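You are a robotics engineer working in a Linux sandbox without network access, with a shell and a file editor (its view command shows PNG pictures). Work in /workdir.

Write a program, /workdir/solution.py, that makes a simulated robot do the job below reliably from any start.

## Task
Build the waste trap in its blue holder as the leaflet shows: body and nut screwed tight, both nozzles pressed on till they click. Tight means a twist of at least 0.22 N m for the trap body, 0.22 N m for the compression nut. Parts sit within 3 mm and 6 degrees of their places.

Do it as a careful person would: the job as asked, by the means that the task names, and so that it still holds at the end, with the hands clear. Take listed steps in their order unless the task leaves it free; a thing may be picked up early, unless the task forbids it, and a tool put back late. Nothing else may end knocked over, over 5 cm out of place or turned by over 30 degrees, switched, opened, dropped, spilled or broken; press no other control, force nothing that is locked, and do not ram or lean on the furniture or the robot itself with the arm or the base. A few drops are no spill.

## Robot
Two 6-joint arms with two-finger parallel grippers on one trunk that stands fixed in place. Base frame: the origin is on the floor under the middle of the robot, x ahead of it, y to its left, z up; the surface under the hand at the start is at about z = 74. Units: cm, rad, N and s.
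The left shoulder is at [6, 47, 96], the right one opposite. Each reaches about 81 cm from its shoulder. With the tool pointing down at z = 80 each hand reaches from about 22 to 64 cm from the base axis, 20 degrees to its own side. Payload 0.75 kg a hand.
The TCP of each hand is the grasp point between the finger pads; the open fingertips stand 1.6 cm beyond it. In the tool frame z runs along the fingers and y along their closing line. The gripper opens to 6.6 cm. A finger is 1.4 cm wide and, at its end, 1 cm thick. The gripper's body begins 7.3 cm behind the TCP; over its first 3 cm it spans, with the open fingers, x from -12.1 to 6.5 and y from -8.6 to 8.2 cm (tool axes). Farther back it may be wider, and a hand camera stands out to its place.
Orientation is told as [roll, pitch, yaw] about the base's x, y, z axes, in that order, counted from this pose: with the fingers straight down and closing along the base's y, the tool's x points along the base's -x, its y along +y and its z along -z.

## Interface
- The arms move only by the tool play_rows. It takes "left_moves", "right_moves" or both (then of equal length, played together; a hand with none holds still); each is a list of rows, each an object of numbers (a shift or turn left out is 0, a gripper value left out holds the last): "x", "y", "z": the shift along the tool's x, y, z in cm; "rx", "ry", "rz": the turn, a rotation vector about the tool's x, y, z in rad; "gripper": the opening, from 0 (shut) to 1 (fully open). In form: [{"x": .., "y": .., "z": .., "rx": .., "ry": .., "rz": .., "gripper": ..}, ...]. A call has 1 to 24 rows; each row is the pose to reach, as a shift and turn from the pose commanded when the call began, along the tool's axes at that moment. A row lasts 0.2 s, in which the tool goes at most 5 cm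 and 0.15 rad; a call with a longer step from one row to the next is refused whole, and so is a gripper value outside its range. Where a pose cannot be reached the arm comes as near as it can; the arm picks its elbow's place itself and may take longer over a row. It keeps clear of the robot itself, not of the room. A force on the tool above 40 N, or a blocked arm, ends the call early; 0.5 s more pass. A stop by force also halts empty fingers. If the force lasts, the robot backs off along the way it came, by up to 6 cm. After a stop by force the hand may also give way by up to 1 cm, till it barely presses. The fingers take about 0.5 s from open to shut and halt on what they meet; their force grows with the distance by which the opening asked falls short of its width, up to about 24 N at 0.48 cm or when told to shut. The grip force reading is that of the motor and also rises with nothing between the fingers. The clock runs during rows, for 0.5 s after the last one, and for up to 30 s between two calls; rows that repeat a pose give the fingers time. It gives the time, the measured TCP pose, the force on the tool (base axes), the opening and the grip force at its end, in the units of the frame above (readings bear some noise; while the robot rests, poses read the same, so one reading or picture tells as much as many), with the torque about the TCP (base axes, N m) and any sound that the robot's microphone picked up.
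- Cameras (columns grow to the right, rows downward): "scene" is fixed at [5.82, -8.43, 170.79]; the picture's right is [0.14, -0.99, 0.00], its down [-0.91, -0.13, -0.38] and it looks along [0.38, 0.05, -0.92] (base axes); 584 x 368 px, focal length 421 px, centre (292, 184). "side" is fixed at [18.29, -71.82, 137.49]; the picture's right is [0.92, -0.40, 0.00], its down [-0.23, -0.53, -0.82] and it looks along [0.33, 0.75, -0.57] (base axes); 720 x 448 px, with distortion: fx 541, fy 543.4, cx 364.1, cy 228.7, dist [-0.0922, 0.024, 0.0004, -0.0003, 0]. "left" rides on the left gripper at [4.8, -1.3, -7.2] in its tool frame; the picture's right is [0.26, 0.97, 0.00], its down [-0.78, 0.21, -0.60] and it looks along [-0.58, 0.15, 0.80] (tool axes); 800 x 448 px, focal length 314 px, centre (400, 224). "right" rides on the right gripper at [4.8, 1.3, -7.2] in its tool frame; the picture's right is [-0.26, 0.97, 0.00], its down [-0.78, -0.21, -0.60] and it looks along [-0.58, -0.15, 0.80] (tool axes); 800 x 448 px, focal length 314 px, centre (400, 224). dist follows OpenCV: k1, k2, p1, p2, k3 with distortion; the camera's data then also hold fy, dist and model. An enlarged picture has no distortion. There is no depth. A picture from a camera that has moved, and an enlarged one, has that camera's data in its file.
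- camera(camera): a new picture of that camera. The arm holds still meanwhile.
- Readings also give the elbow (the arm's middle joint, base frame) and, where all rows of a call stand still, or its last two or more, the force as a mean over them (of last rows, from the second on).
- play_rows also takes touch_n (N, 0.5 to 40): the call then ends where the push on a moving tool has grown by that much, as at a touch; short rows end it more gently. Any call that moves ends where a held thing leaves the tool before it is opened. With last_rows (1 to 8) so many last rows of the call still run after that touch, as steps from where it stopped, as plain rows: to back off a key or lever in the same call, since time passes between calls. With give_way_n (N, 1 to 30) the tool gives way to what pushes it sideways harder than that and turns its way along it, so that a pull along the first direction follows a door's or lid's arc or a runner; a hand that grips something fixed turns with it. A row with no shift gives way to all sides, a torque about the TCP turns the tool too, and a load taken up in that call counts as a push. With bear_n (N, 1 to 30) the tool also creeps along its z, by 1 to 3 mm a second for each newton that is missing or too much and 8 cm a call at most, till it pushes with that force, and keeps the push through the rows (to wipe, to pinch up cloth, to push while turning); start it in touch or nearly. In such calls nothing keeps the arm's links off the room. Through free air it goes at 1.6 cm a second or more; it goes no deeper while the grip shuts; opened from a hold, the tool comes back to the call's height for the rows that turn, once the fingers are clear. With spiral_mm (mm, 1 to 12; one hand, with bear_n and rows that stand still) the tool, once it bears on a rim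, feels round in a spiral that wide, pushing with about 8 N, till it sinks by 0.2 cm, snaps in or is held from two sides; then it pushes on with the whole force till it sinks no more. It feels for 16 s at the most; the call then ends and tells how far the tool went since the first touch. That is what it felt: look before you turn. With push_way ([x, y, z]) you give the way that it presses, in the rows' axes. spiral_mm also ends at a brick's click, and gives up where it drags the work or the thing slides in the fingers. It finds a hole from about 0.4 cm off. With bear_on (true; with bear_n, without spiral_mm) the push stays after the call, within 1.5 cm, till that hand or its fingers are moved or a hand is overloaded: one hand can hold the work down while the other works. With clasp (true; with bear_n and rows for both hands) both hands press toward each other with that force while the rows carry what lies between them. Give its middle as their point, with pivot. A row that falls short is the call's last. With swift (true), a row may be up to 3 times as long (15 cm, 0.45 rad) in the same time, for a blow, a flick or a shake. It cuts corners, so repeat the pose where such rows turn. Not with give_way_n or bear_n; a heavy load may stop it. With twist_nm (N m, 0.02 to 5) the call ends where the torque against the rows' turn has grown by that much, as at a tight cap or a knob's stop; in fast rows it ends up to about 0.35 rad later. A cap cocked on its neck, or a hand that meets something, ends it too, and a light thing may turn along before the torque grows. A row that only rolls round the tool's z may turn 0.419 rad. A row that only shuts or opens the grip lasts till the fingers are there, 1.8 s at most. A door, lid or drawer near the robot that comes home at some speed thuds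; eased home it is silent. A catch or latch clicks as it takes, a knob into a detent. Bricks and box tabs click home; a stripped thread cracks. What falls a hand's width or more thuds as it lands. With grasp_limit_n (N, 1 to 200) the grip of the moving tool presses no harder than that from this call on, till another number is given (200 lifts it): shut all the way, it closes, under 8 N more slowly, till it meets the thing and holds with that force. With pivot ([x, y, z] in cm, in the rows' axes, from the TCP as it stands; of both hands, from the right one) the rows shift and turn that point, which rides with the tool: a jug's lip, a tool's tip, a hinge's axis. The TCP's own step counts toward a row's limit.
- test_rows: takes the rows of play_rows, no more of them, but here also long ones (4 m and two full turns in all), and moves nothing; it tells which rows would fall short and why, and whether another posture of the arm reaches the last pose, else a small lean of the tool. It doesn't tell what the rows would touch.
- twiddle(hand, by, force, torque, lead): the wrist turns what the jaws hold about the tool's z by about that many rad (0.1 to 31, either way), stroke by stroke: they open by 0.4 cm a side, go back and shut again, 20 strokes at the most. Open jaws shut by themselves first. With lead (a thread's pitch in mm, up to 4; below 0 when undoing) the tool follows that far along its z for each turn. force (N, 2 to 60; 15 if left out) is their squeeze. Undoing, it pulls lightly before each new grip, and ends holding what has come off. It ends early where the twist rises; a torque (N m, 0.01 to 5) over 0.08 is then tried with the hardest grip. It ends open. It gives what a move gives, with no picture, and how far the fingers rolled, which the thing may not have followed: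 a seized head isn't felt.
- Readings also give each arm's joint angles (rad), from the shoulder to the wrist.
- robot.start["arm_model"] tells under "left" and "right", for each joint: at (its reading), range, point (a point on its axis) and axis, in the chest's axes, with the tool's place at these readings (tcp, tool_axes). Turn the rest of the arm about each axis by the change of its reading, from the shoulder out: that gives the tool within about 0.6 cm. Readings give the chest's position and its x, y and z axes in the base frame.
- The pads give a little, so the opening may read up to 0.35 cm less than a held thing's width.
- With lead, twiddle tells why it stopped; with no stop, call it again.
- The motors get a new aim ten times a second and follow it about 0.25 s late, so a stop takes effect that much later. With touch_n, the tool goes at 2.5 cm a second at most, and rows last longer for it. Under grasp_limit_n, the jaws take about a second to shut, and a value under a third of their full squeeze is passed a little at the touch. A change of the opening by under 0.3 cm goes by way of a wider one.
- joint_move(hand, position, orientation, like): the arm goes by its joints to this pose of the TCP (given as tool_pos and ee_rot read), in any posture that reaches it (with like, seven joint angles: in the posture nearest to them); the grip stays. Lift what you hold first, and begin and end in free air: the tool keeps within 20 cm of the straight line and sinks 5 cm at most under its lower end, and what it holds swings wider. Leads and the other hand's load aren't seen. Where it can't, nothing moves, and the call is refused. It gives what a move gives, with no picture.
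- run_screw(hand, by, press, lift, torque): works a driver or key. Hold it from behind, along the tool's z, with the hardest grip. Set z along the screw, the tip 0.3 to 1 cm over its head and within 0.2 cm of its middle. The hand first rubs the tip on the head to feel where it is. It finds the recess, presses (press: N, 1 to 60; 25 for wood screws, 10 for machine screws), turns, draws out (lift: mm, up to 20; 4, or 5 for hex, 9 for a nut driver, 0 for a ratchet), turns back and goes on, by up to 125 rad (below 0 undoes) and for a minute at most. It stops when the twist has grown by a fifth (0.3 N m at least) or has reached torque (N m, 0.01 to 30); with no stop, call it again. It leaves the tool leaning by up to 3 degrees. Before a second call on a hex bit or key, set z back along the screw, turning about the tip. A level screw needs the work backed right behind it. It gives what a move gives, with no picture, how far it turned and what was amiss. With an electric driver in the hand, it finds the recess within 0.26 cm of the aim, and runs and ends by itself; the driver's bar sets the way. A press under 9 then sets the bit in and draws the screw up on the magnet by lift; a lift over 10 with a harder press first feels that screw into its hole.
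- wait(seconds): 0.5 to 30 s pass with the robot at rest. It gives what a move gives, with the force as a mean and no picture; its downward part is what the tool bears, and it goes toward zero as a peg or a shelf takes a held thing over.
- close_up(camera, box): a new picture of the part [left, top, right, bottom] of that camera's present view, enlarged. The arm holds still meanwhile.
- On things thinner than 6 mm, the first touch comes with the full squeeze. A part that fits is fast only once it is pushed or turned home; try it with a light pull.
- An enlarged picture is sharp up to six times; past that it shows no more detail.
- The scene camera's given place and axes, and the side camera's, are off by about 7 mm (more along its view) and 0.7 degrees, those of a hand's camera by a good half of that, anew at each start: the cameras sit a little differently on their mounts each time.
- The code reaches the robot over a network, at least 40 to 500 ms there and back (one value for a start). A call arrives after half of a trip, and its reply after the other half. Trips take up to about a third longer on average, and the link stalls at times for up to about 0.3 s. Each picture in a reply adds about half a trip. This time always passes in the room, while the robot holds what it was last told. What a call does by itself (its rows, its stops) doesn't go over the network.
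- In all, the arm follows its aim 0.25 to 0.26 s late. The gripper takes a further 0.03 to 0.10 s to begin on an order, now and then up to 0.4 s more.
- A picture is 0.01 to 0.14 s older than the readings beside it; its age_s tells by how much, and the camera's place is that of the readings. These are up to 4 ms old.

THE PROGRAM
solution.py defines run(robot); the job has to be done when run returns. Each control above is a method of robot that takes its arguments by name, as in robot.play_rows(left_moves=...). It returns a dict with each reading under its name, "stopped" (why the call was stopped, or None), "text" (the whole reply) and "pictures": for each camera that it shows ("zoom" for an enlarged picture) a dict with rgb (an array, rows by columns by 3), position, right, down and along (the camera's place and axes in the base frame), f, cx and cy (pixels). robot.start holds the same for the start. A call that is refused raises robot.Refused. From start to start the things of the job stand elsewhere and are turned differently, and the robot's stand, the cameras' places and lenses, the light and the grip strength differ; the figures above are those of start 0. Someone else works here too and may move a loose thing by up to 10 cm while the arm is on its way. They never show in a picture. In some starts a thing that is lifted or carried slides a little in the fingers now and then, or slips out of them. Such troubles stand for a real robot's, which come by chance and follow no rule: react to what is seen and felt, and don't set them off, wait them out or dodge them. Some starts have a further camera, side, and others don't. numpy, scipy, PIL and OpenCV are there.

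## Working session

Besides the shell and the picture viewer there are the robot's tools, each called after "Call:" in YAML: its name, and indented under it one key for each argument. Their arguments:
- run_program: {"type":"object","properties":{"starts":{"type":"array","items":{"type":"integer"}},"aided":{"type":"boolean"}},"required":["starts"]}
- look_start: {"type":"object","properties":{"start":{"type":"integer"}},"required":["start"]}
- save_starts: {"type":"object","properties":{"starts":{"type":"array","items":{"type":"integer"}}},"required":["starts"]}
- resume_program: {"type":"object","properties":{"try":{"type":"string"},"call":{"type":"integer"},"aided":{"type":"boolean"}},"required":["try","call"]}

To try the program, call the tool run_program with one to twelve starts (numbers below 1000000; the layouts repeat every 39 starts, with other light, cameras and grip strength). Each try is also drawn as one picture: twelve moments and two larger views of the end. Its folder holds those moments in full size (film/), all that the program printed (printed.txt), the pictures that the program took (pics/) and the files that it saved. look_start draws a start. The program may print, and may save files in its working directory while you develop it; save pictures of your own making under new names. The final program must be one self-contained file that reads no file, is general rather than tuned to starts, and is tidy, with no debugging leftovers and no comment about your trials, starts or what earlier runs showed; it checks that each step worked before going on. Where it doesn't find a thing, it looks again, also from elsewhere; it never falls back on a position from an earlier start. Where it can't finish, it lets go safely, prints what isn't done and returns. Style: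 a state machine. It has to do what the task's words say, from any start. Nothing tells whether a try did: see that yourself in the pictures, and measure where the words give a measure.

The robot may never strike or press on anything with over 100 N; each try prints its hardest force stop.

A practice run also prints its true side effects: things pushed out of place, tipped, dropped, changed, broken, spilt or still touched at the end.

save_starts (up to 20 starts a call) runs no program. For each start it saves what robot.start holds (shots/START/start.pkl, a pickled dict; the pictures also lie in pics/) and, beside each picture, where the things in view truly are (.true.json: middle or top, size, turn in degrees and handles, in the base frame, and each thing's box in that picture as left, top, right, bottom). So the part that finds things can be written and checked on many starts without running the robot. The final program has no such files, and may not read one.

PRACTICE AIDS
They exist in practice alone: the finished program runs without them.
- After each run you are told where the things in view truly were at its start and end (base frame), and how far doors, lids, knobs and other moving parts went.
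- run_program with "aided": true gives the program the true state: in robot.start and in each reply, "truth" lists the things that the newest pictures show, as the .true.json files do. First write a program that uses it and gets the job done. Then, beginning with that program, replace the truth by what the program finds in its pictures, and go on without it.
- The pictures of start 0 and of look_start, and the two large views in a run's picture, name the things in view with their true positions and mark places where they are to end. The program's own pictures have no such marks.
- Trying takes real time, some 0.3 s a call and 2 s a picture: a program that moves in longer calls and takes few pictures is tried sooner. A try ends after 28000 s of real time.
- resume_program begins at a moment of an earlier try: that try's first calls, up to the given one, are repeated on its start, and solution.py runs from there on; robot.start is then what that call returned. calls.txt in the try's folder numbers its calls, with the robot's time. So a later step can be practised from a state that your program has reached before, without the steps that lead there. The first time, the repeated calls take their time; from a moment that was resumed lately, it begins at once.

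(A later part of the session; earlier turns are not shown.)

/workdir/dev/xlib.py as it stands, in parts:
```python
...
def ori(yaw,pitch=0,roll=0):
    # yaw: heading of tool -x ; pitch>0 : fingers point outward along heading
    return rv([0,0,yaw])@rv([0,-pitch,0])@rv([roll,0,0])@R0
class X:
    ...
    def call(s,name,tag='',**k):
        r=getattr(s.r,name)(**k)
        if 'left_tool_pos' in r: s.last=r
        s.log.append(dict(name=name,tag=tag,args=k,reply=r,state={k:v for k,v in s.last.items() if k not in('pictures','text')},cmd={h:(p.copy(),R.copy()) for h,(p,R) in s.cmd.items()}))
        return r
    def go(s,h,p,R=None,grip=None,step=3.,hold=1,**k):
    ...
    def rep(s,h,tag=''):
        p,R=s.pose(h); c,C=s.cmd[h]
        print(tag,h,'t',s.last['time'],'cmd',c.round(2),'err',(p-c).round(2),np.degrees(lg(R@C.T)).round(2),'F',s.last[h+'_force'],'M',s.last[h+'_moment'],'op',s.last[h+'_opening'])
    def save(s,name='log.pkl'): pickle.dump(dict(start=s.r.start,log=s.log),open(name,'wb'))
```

```bash
cd /workdir; head -60 runs/003*/printed.txt; ls runs/003*/pics | grep png | tr '\n' ' '; cat > /tmp/b.py <<'EOF'
import pickle
L=pickle.load(open('runs/003_start8/log.pkl','rb'))
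for i,e in enumerate(L['log']):
    t=e['reply']['text']
    ex=[l for l in t.split('\n') if not l.startswith(('time','left_','right_','chest'))]
    if ex: print(i,e['name'],ex)
EOF
python3 /tmp/b.py
```

```text
/workdir/runs/003_start8 True 2 ['Refused', 'start']
 left t 2.9 cmd [ 25.  45. 105.] err [ 0.04 -0.08 -0.01] [-0.63 -0.23  0.11] F [6.4, -1.0, 2.8] M [0.07, -0.31, 0.02] op 6.61
time: 2.9
left_tool_pos: [25.04, 44.92, 104.99]
left_ee_rot: [-0.011, -0.004, 0.002]
left_force: [6.4, -1.0, 2.8]
left_moment: [0.07, -0.31, 0.02]
left_opening: 6.61
left_grip_force: 0.0
left_joint angles: [0.098, -0.56, 0.0, 2.119, 0.01, 1.58, 0.099]
left_elbow: [-4.78, 48.15, 124.57]
right_tool_pos: [32.43, -13.82, 103.7]
right_ee_rot: [-0.012, 0.012, 0.005]
right_force: [0.3, 0.2, 0.8]
right_moment: [-0.08, -0.03, -0.03]
right_opening: 6.64
right_grip_force: 0.1
right_joint angles: [0.897, 0.234, 0.0, 1.34, 0.002, 1.585, 0.892]
right_elbow: [13.83, -36.96, 123.76]
left joints allow a turn about the tool's z of: [3.142, -2.967]
chest position: [-0.01, 0.01, 96.04]
chest axes: [[1.0, 0.0, 0.0], [0.0, 1.0, 0.0], [0.0, 0.0, 1.0]] [] 1.8239648342132568
 right t 6.0 cmd [ 25. -45. 105.] err [ 0.08  0.15 -0.14] [ 0.69 -0.12 -0.23] F [7.0, 1.8, 2.7] M [-0.07, -0.27, -0.03] op 6.64
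taken ['stopped', 'text', 'taken', 'truth', 'pictures'] 1.3459486961364746
 right t 10.0 cmd [ 44. -10. 104.] err [-0.14  0.15 -0.08] [0.17 0.27 0.02] F [-10.7, -13.2, -6.1] M [0.2, -0.05, 0.06] op 6.64
 right t 11.9 cmd [ 44. -10. 104.] err [-0.1   0.2  -0.06] [0.23 0.22 0.04] F [-1.2, -0.9, 0.3] M [-0.19, 0.2, -0.06] op 0.03
 right t 14.1 cmd [ 44. -10. 104.] err [-0.13  0.2  -0.08] [0.32 0.3  0.08] F [-7.9, -8.3, -5.1] M [0.14, -0.22, 0.04] op 6.57
 right t 16.3 cmd [ 40. -10.  95.] err [-0.04  0.21  0.44] [ 0.37 -0.44 -0.11] F [-2.6, -2.7, 1.9] M [0.17, -0.25, -0.04] op 6.57
 right t 18.1 cmd [ 40. -10.  88.] err [0.07 0.27 0.57] [ 0.37 -0.44 -0.11] F [1.6, 1.5, 4.9] M [-0.31, 0.13, 0.01] op 6.57
 right t 20.3 cmd [ 40. -10.  88.] err [-0.07  0.14  0.12] [0.17 0.   0.11] F [6.9, 6.6, 2.0] M [-0.22, 0.1, 0.06] op 6.57
 right t 22.7 cmd [ 40. -10.  88.] err [0.   0.06 0.08] [0.2  0.04 0.34] F [-2.8, -3.3, -0.3] M [-0.09, -0.04, 0.07] op 6.57
 right t 27.3 cmd [ 40. -10.  88.] err [0.09 0.09 0.09] [ 0.28 -0.13 -0.11] F [3.2, 4.6, 1.8] M [-0.18, 0.2, -0.02] op 6.57
 right t 29.7 cmd [ 40. -10.  88.] err [0.08 0.09 0.09] [ 0.2  -0.05 -0.29] F [-0.2, -0.8, 2.1] M [-0.06, 0.17, -0.04] op 6.57
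 right t 33.5 cmd [ 40. -10.  88.] err [ 0.05 -0.04 -0.82] [-0.38  1.01  0.07] F [9.6, 10.2, -4.7] M [-0.18, 0.26, -0.03] op 6.57
 right t 35.1 cmd [ 35. -15.  88.] err [ 1.5   1.24 -0.37] [-3.4   3.74 -0.24] F [8.0, 8.6, -4.9] M [-0.19, 0.04, -0.05] op 6.57
 right t 37.7 cmd [ 40. -10.  95.] err [ 1.48  1.65 -0.51] [-3.24  3.03  0.31] F [-14.0, -14.6, -4.1] M [0.14, -0.2, 0.0] op 6.57
 right t 41.6 cmd [ 25. -45. 105.] err [2.34 2.26 1.83] [-2.18  2.81  0.05] F [8.2, 1.7, 4.1] M [0.19, -0.25, -0.04] op 6.57
 left t 45.3 cmd [35.  8. 95.] err [-0.07  0.32  0.15] [ 0.18 -0.15  0.11] F [-7.9, 11.3, -2.6] M [-0.24, -0.11, 0.03] op 6.61
 left t 47.1 cmd [35.  8. 88.] err [0.12 0.04 0.53] [-0.17 -0.38  0.11] F [0.8, -2.2, 5.3] M [0.16, 0.19, 0.03] op 6.61
 left t 49.3 cmd [35.  8. 88.] err [0.14 0.01 0.29] [-0.   -0.52 -0.63] F [0.6, -1.6, 2.9] M [0.26, 0.11, -0.02] op 6.61
 left t 51.7 cmd [35.  8. 88.] err [0.06 0.04 0.22] [ 0.   -0.32 -0.12] F [-1.0, 1.1, 2.6] M [0.25, 0.1, -0.02] op 6.61
 left t 56.4 cmd [35.  8. 88.] err [ 0.1  -0.05  0.07] [-0.09 -0.29  0.17] F [0.7, 1.1, 0.4] M [-0.21, -0.02, 0.03] op 6.61
 left t 58.8 cmd [35.  8. 88.] err [0.09 0.07 0.07] [ 0.21 -0.19  0.11] F [-2.8, 3.0, 0.3] M [0.05, -0.1, -0.03] op 6.61
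 left t 62.4 cmd [35.  8. 88.] err [ 0.12  0.04 -0.63] [ 0.93  0.27 -0.1 ] F [6.8, -8.3, -3.8] M [0.04, 0.07, 0.04] op 6.61
 left t 64.6 cmd [30. 15. 90.] err [ 0.38 -0.09 -0.28] [0.16 0.16 0.06] F [5.4, -8.3, -2.4] M [-0.04, 0.14, -0.01] op 6.61
 left t 65.8 cmd [35.  8. 95.] err [-4.77  7.21 -5.5 ] [-29.81 -32.95  -5.86] F [-0.6, -0.8, -2.2] M [0.1, -0.2, 0.13] op 6.61
000_left.png 000_right.png 000_scene.png 000_side.png 004_scene.png 008_right.png 010_right.png 012_right.png 015_right.png 017_right.png 019_right.png 022_right.png 024_right.png 027_right.png 029_right.png 031_right.png 035_left.png 038_left.png 040_left.png 042_left.png 045_left.png 047_left.png 050_left.png 052_left.png 054_left.png 0 play_rows ["left joints allow a turn about the tool's z of: [3.142, -2.967]"]
1 play_rows ["right joints allow a turn about the tool's z of: [2.967, -3.142]"]
2 camera ['taken']
3 play_rows ["right joints allow a turn about the tool's z of: [2.269, -3.665]"]
4 play_rows ["right joints allow a turn about the tool's z of: [2.269, -3.665]"]
5 camera ['taken']
6 play_rows ["right joints allow a turn about the tool's z of: [2.269, -3.665]"]
7 camera ['taken']
8 play_rows ["right joints allow a turn about the tool's z of: [2.793, -3.142]"]
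9 camera ['taken']
10 play_rows ["right joints allow a turn about the tool's z of: [2.793, -3.142]"]
11 camera ['taken']
12 play_rows ["right joints allow a turn about the tool's z of: [2.094, -3.84]"]
13 camera ['taken']
14 play_rows ["right joints allow a turn about the tool's z of: [1.396, -4.538]"]
15 camera ['taken']
16 play_rows ["right joints allow a turn about the tool's z of: [3.665, -2.269]"]
17 camera ['taken']
18 play_rows ["right joints allow a turn about the tool's z of: [4.538, -1.571]"]
19 camera ['taken']
20 play_rows ["right joints allow a turn about the tool's z of: [2.967, -3.142]"]
21 camera ['taken']
22 play_rows ["right hand out of reach, approached as far as the arm can: row 3 (row 3: the arm can't take that pose from this posture; short by 1.7 cm and 0.07 rad)", "right joints allow a turn about the tool's z of: [2.793, -4.014]"]
23 camera ['taken']
24 play_rows ["right joints allow a turn about the tool's z of: [2.793, -3.142]"]
25 camera ['taken']
26 play_rows ["right joints allow a turn about the tool's z of: [2.793, -3.142]"]
27 play_rows ["left joints allow a turn about the tool's z of: [3.142, -2.793]"]
28 camera ['taken']
29 play_rows ["left joints allow a turn about the tool's z of: [3.142, -2.793]"]
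30 camera ['taken']
31 play_rows ["left joints allow a turn about the tool's z of: [3.84, -2.094]"]
32 camera ['taken']
33 play_rows ["left joints allow a turn about the tool's z of: [4.712, -1.222]"]
34 camera ['taken']
35 play_rows ["left joints allow a turn about the tool's z of: [2.443, -3.491]"]
36 camera ['taken']
37 play_rows ["left joints allow a turn about the tool's z of: [1.571, -4.363]"]
38 camera ['taken']
39 play_rows ["left joints allow a turn about the tool's z of: [3.316, -2.793]"]
40 camera ['taken']
41 play_rows ["left joints allow a turn about the tool's z of: [5.236, -1.047]"]
42 camera ['taken']
43 play_rows ["left hand out of reach, approached as far as the arm can: row 1 (row 1: the arm can't take that pose from this posture; short by 1.5 cm and 0.122 rad)", "left joints allow a turn about the tool's z of: [4.887, -1.222]"]
44 camera ['taken']
```

View /workdir/runs/003_start8/film.png

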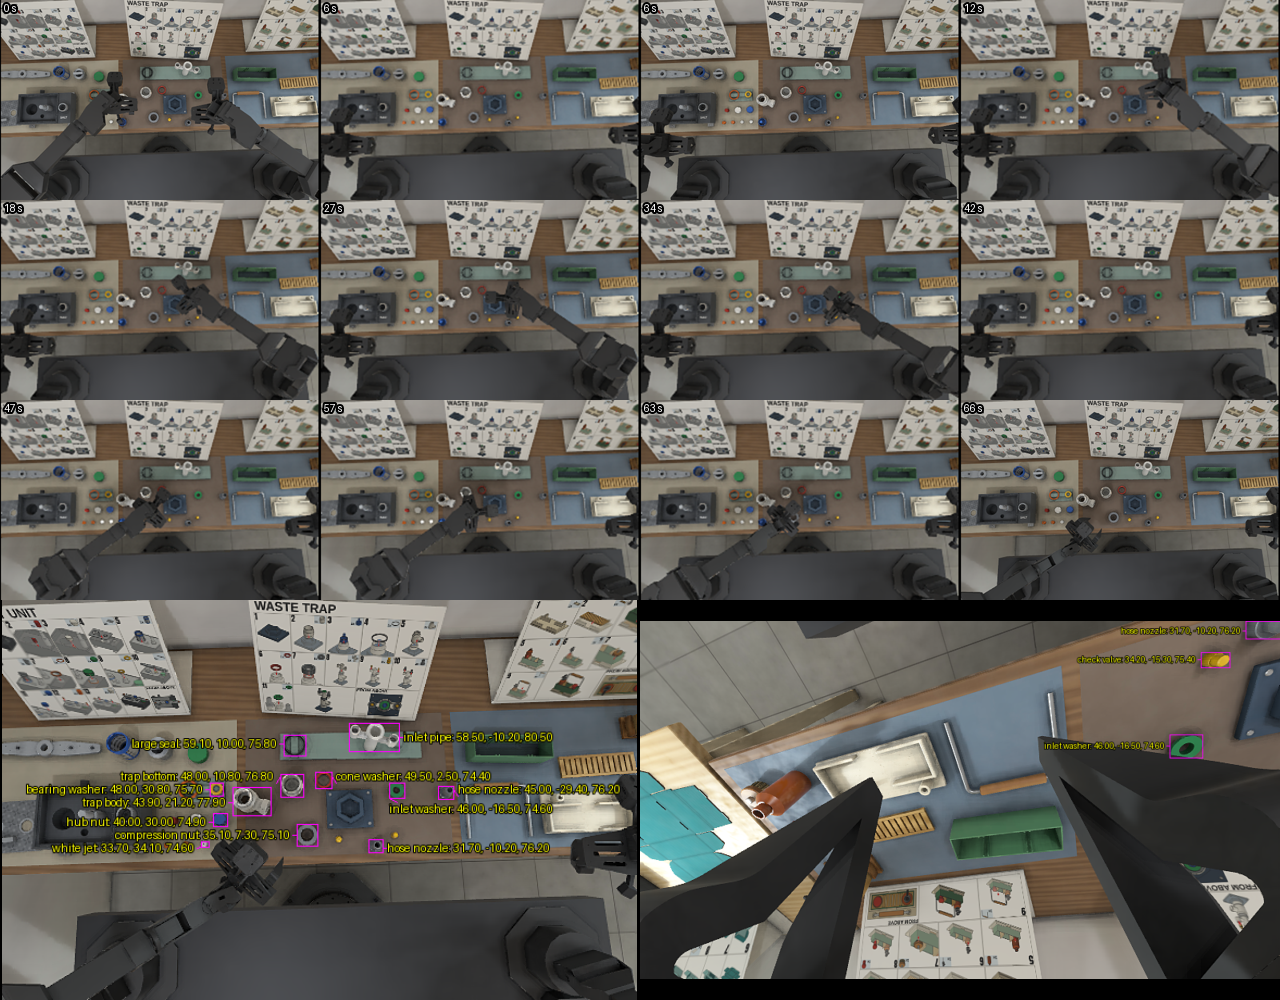

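```bash
cd /workdir; cat > dev/mont.py <<'EOF'
import sys, numpy as np, cv2
def mont(ims,cols,scale=1.0,out='/tmp/m.png'):
    ims=[cv2.imread(i) if isinstance(i,str) else i for i in ims]
    ims=[cv2.resize(i,None,fx=scale,fy=scale,interpolation=cv2.INTER_AREA) if scale!=1 else i for i in ims]
    H=max(i.shape[0] for i in ims);W=max(i.shape[1] for i in ims)
    rows=(len(ims)+cols-1)//cols
    M=np.zeros((rows*H,cols*W,3),np.uint8)
    for k,i in enumerate(ims): M[k//cols*H:k//cols*H+i.shape[0],k%cols*W:k%cols*W+i.shape[1]]=i
    cv2.imwrite(out,M)
if __name__=='__main__': mont(sys.argv[3:],int(sys.argv[1]),float(sys.argv[2]))
EOF
cd runs/003_start8/pics; python3 ../../../dev/mont.py 2 1 008_right.png 010_right.png 012_right.png 015_right.png 022_right.png 038_left.png
```

```text
(no output)
```

View /tmp/m.png

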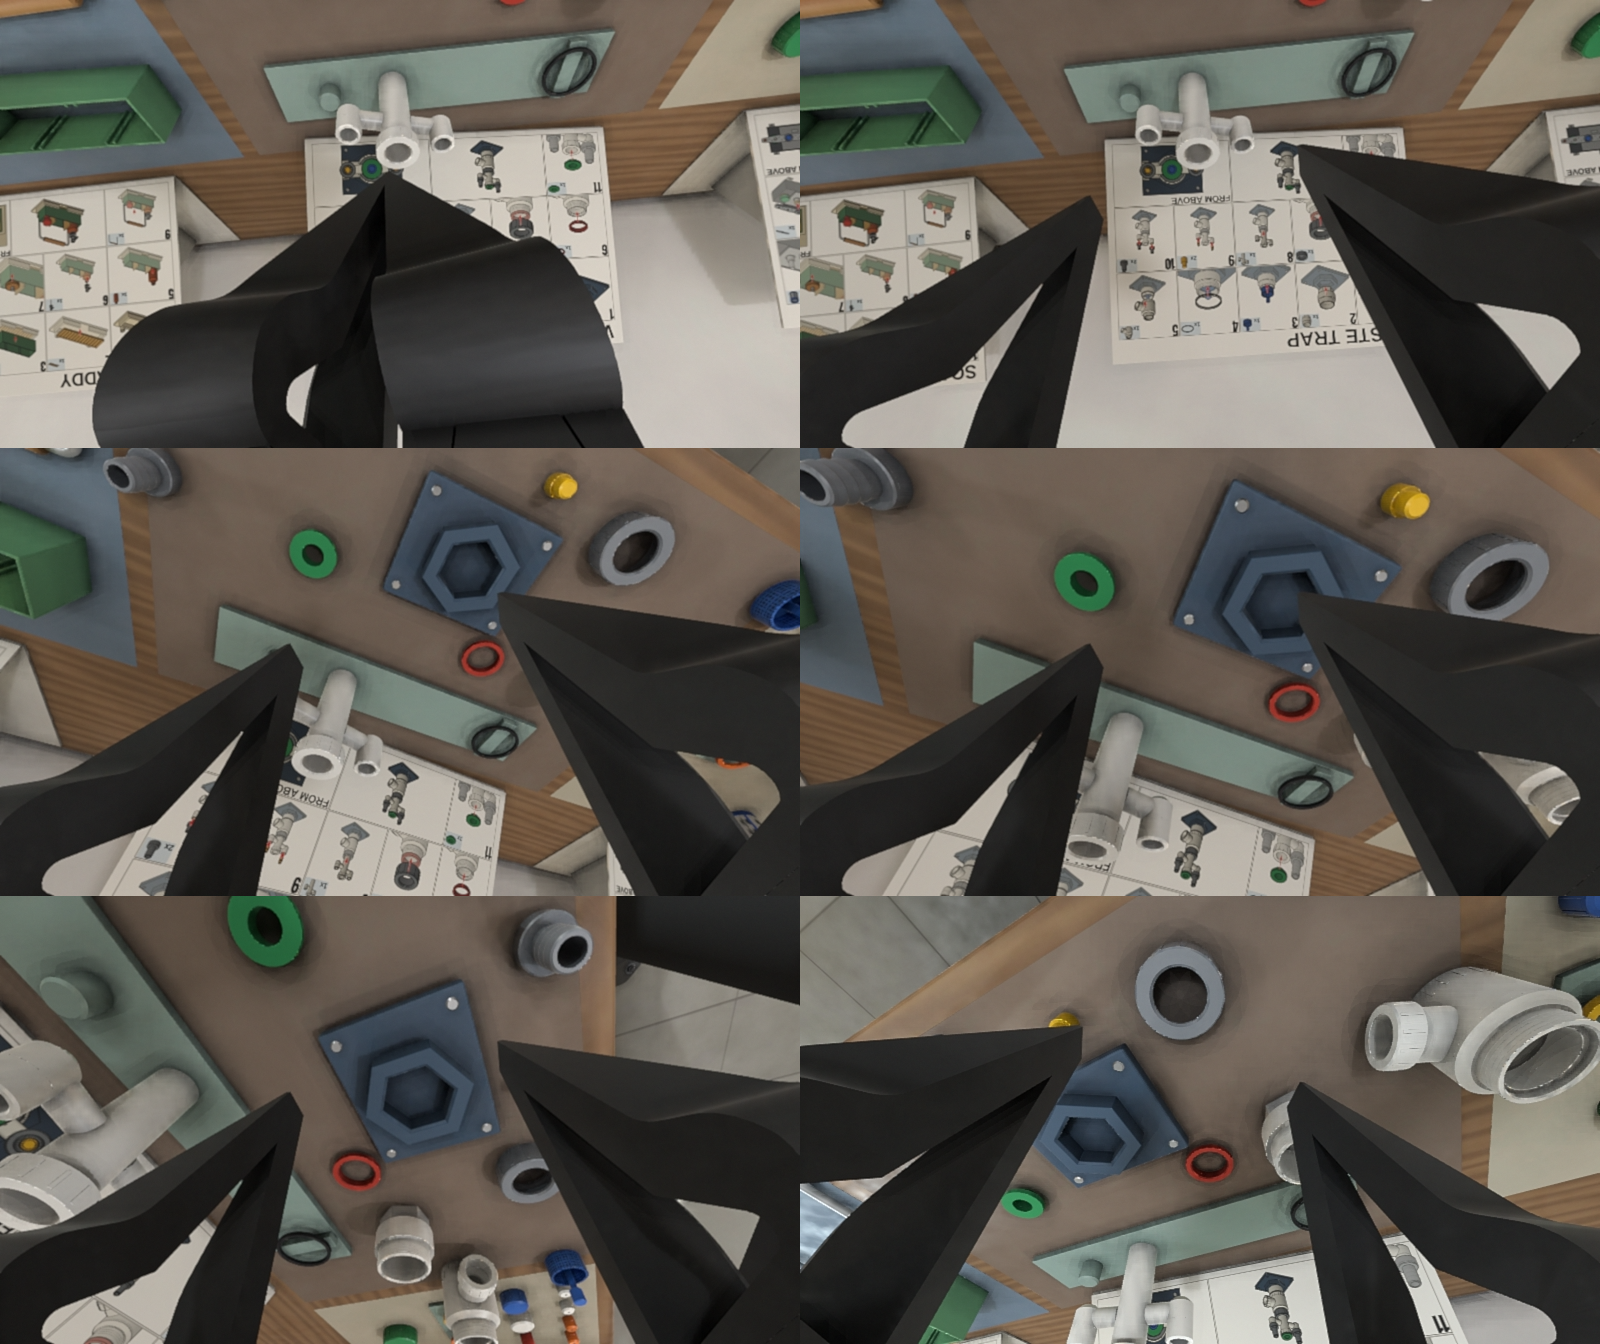

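```bash
cd /workdir; cat >> dev/xlib.py <<'EOF'
def proj(c,P):
    d=np.asarray(P,float)-c['position']; z=d@c['along']
    u,v=d@c['right']/z,d@c['down']/z
    if 'dist' in c:
        k=c['dist']; r2=u*u+v*v; g=1+k[0]*r2+k[1]*r2*r2; return np.array([c['cx']+c['f']*u*g,c['cy']+c['fy']*v*g])
    return np.array([c['cx']+c['f']*u,c['cy']+c['f']*v])
def zbox(c,P,zoom):
    H,W=c['rgb'].shape[:2]; u,v=proj(c,P); w,h=W/zoom/2,H/zoom/2
    u=np.clip(u,w,W-w); v=np.clip(v,h,H-h)
    return [float(u-w),float(v-h),float(u+w),float(v+h)]
EOF
cat > dev/e2.py <<'EOF'
def run(robot):
    x=X(robot)
    x.go('left',[25,45,105],ori(0)); x.go('right',[25,-45,105],ori(0))
    r=x.call('camera',camera='scene',tag='scene'); T=r['truth']
    names=['trap bottom','crumb catcher','large seal','cone washer','inlet pipe','check valve','inlet washer','trap body','compression nut','hose nozzle']
    things=[(t['name'],t['centre']) for t in T if t['name'] in names]+[('holder',[42,-3,75]),('peg',[59,-17,75])]
    for cam in('scene','side'):
        c=robot.start['pictures'][cam]
        for n,p in things: x.call('close_up',camera=cam,box=zbox(c,p,6),tag=cam+':'+n)
    x.go('right',[50,-10,104],ori(0.0,0.35))
    x.go('right',[57,-4,102],ori(0.25,0.55)); x.rep('right')
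    x.call('camera',camera='right',tag='leaf')
    for v in (0,110,220,330):
        for u in (200,400):
            x.call('close_up',camera='right',box=[u,v,u+210,v+118],tag='leafz')
    x.save()
EOF
cat dev/xlib.py dev/e2.py > solution.py
```

```text
(no output)
```

Call:
run_program:
  starts: [8]
  aided: true

```text
start 8: the program ran to its end; ended at 22 s after 42 calls; force stops 0; side effects: none; picture: runs/004_start8/film.png
truly, at the start (base frame, cm): trap bottom middle [48.0, 10.8, 76.8], turned -110.0 degrees; crumb catcher middle [33.2, 23.4, 76.5], turned 121.0 degrees; large seal middle [59.1, 10.0, 75.8], turned -91.0 degrees; cone washer middle [49.5, 2.5, 74.4], turned -41.0 degrees; inlet pipe middle [58.5, -10.2, 80.5], turned -106.0 degrees; check valve middle [34.2, -15.3, 75.4], turned 84.0 degrees; check valve middle [33.7, -0.8, 75.4], turned -140.0 degrees; inlet washer middle [46.0, -16.5, 74.6], turned 78.0 degrees; trap body middle [43.9, 21.2, 77.9], turned -113.0 degrees; compression nut middle [35.1, 7.3, 75.1], turned -92.0 degrees; hose nozzle middle [31.7, -10.2, 76.2], turned -103.0 degrees; hose nozzle middle [45.0, -29.4, 76.2], turned 143.0 degrees; hub nut middle [40.0, 30.0, 74.9], turned -90.0 degrees; white jet middle [33.7, 29.4, 74.6], turned -90.0 degrees; bearing washer middle [48.0, 30.8, 75.7], turned -90.0 degrees; white jet middle [33.7, 34.1, 74.6], turned -90.0 degrees
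truly, at the end (base frame, cm): trap bottom middle [48.0, 10.8, 76.8], turned -110.0 degrees; crumb catcher middle [33.2, 23.4, 76.5], turned 121.0 degrees; large seal middle [59.1, 10.0, 75.8], turned -91.0 degrees; cone washer middle [49.5, 2.5, 74.4], turned -41.0 degrees; inlet pipe middle [58.5, -10.2, 80.5], turned -106.0 degrees; check valve middle [34.2, -15.3, 75.4], turned 84.0 degrees; check valve middle [33.7, -0.8, 75.4], turned -140.0 degrees; inlet washer middle [46.0, -16.5, 74.6], turned 78.0 degrees; trap body middle [43.9, 21.2, 77.9], turned -113.0 degrees; compression nut middle [35.1, 7.3, 75.1], turned -92.0 degrees; hose nozzle middle [31.7, -10.2, 76.2], turned -103.0 degrees; hose nozzle middle [45.0, -29.4, 76.2], turned 143.0 degrees; parts board middle [58.8, -5.0, 75.5], turned -91.0 degrees; leaflet middle [76.8, -3.0, 87.3], turned -95.0 degrees; orange jet middle [33.7, 43.5, 74.8], turned -90.0 degrees; orange jet middle [33.7, 38.8, 74.8], turned -90.0 degrees
 right t 19.6 cmd [ 57.  -4. 102.] err [-3.26 -2.58  0.21] [-1.05  6.16 -6.39] F [-1.0, -0.6, -0.5] M [-0.06, 0.26, -0.03] op 6.64
```

```bash
cd /workdir; d=$(ls -d runs/* | tail -1); echo $d; cat > dev/show.py <<'EOF'
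import pickle,sys,re,cv2
sys.path.insert(0,'/workdir/dev')
from mont import mont
L=pickle.load(open(sys.argv[1]+'/log.pkl','rb'))
ims=[]
for i,e in enumerate(L['log']):
    if re.search(sys.argv[2],e['tag']) and e['reply'].get('pictures'):
        im=list(e['reply']['pictures'].values())[0]['rgb'][:,:,::-1].copy()
        if len(sys.argv)>5: im=im[::-1,::-1].copy()
        cv2.putText(im,f"{i} {e['tag']}",(3,14),0,0.5,(0,255,255),1); ims.append(im)
mont(ims,int(sys.argv[3]),float(sys.argv[4]))
EOF
python3 dev/show.py $d '^leaf' 2 1 flip; cp /tmp/m.png /tmp/m1.png; python3 dev/show.py $d '^side' 3 0.9
```

```text
runs/004_start8
```

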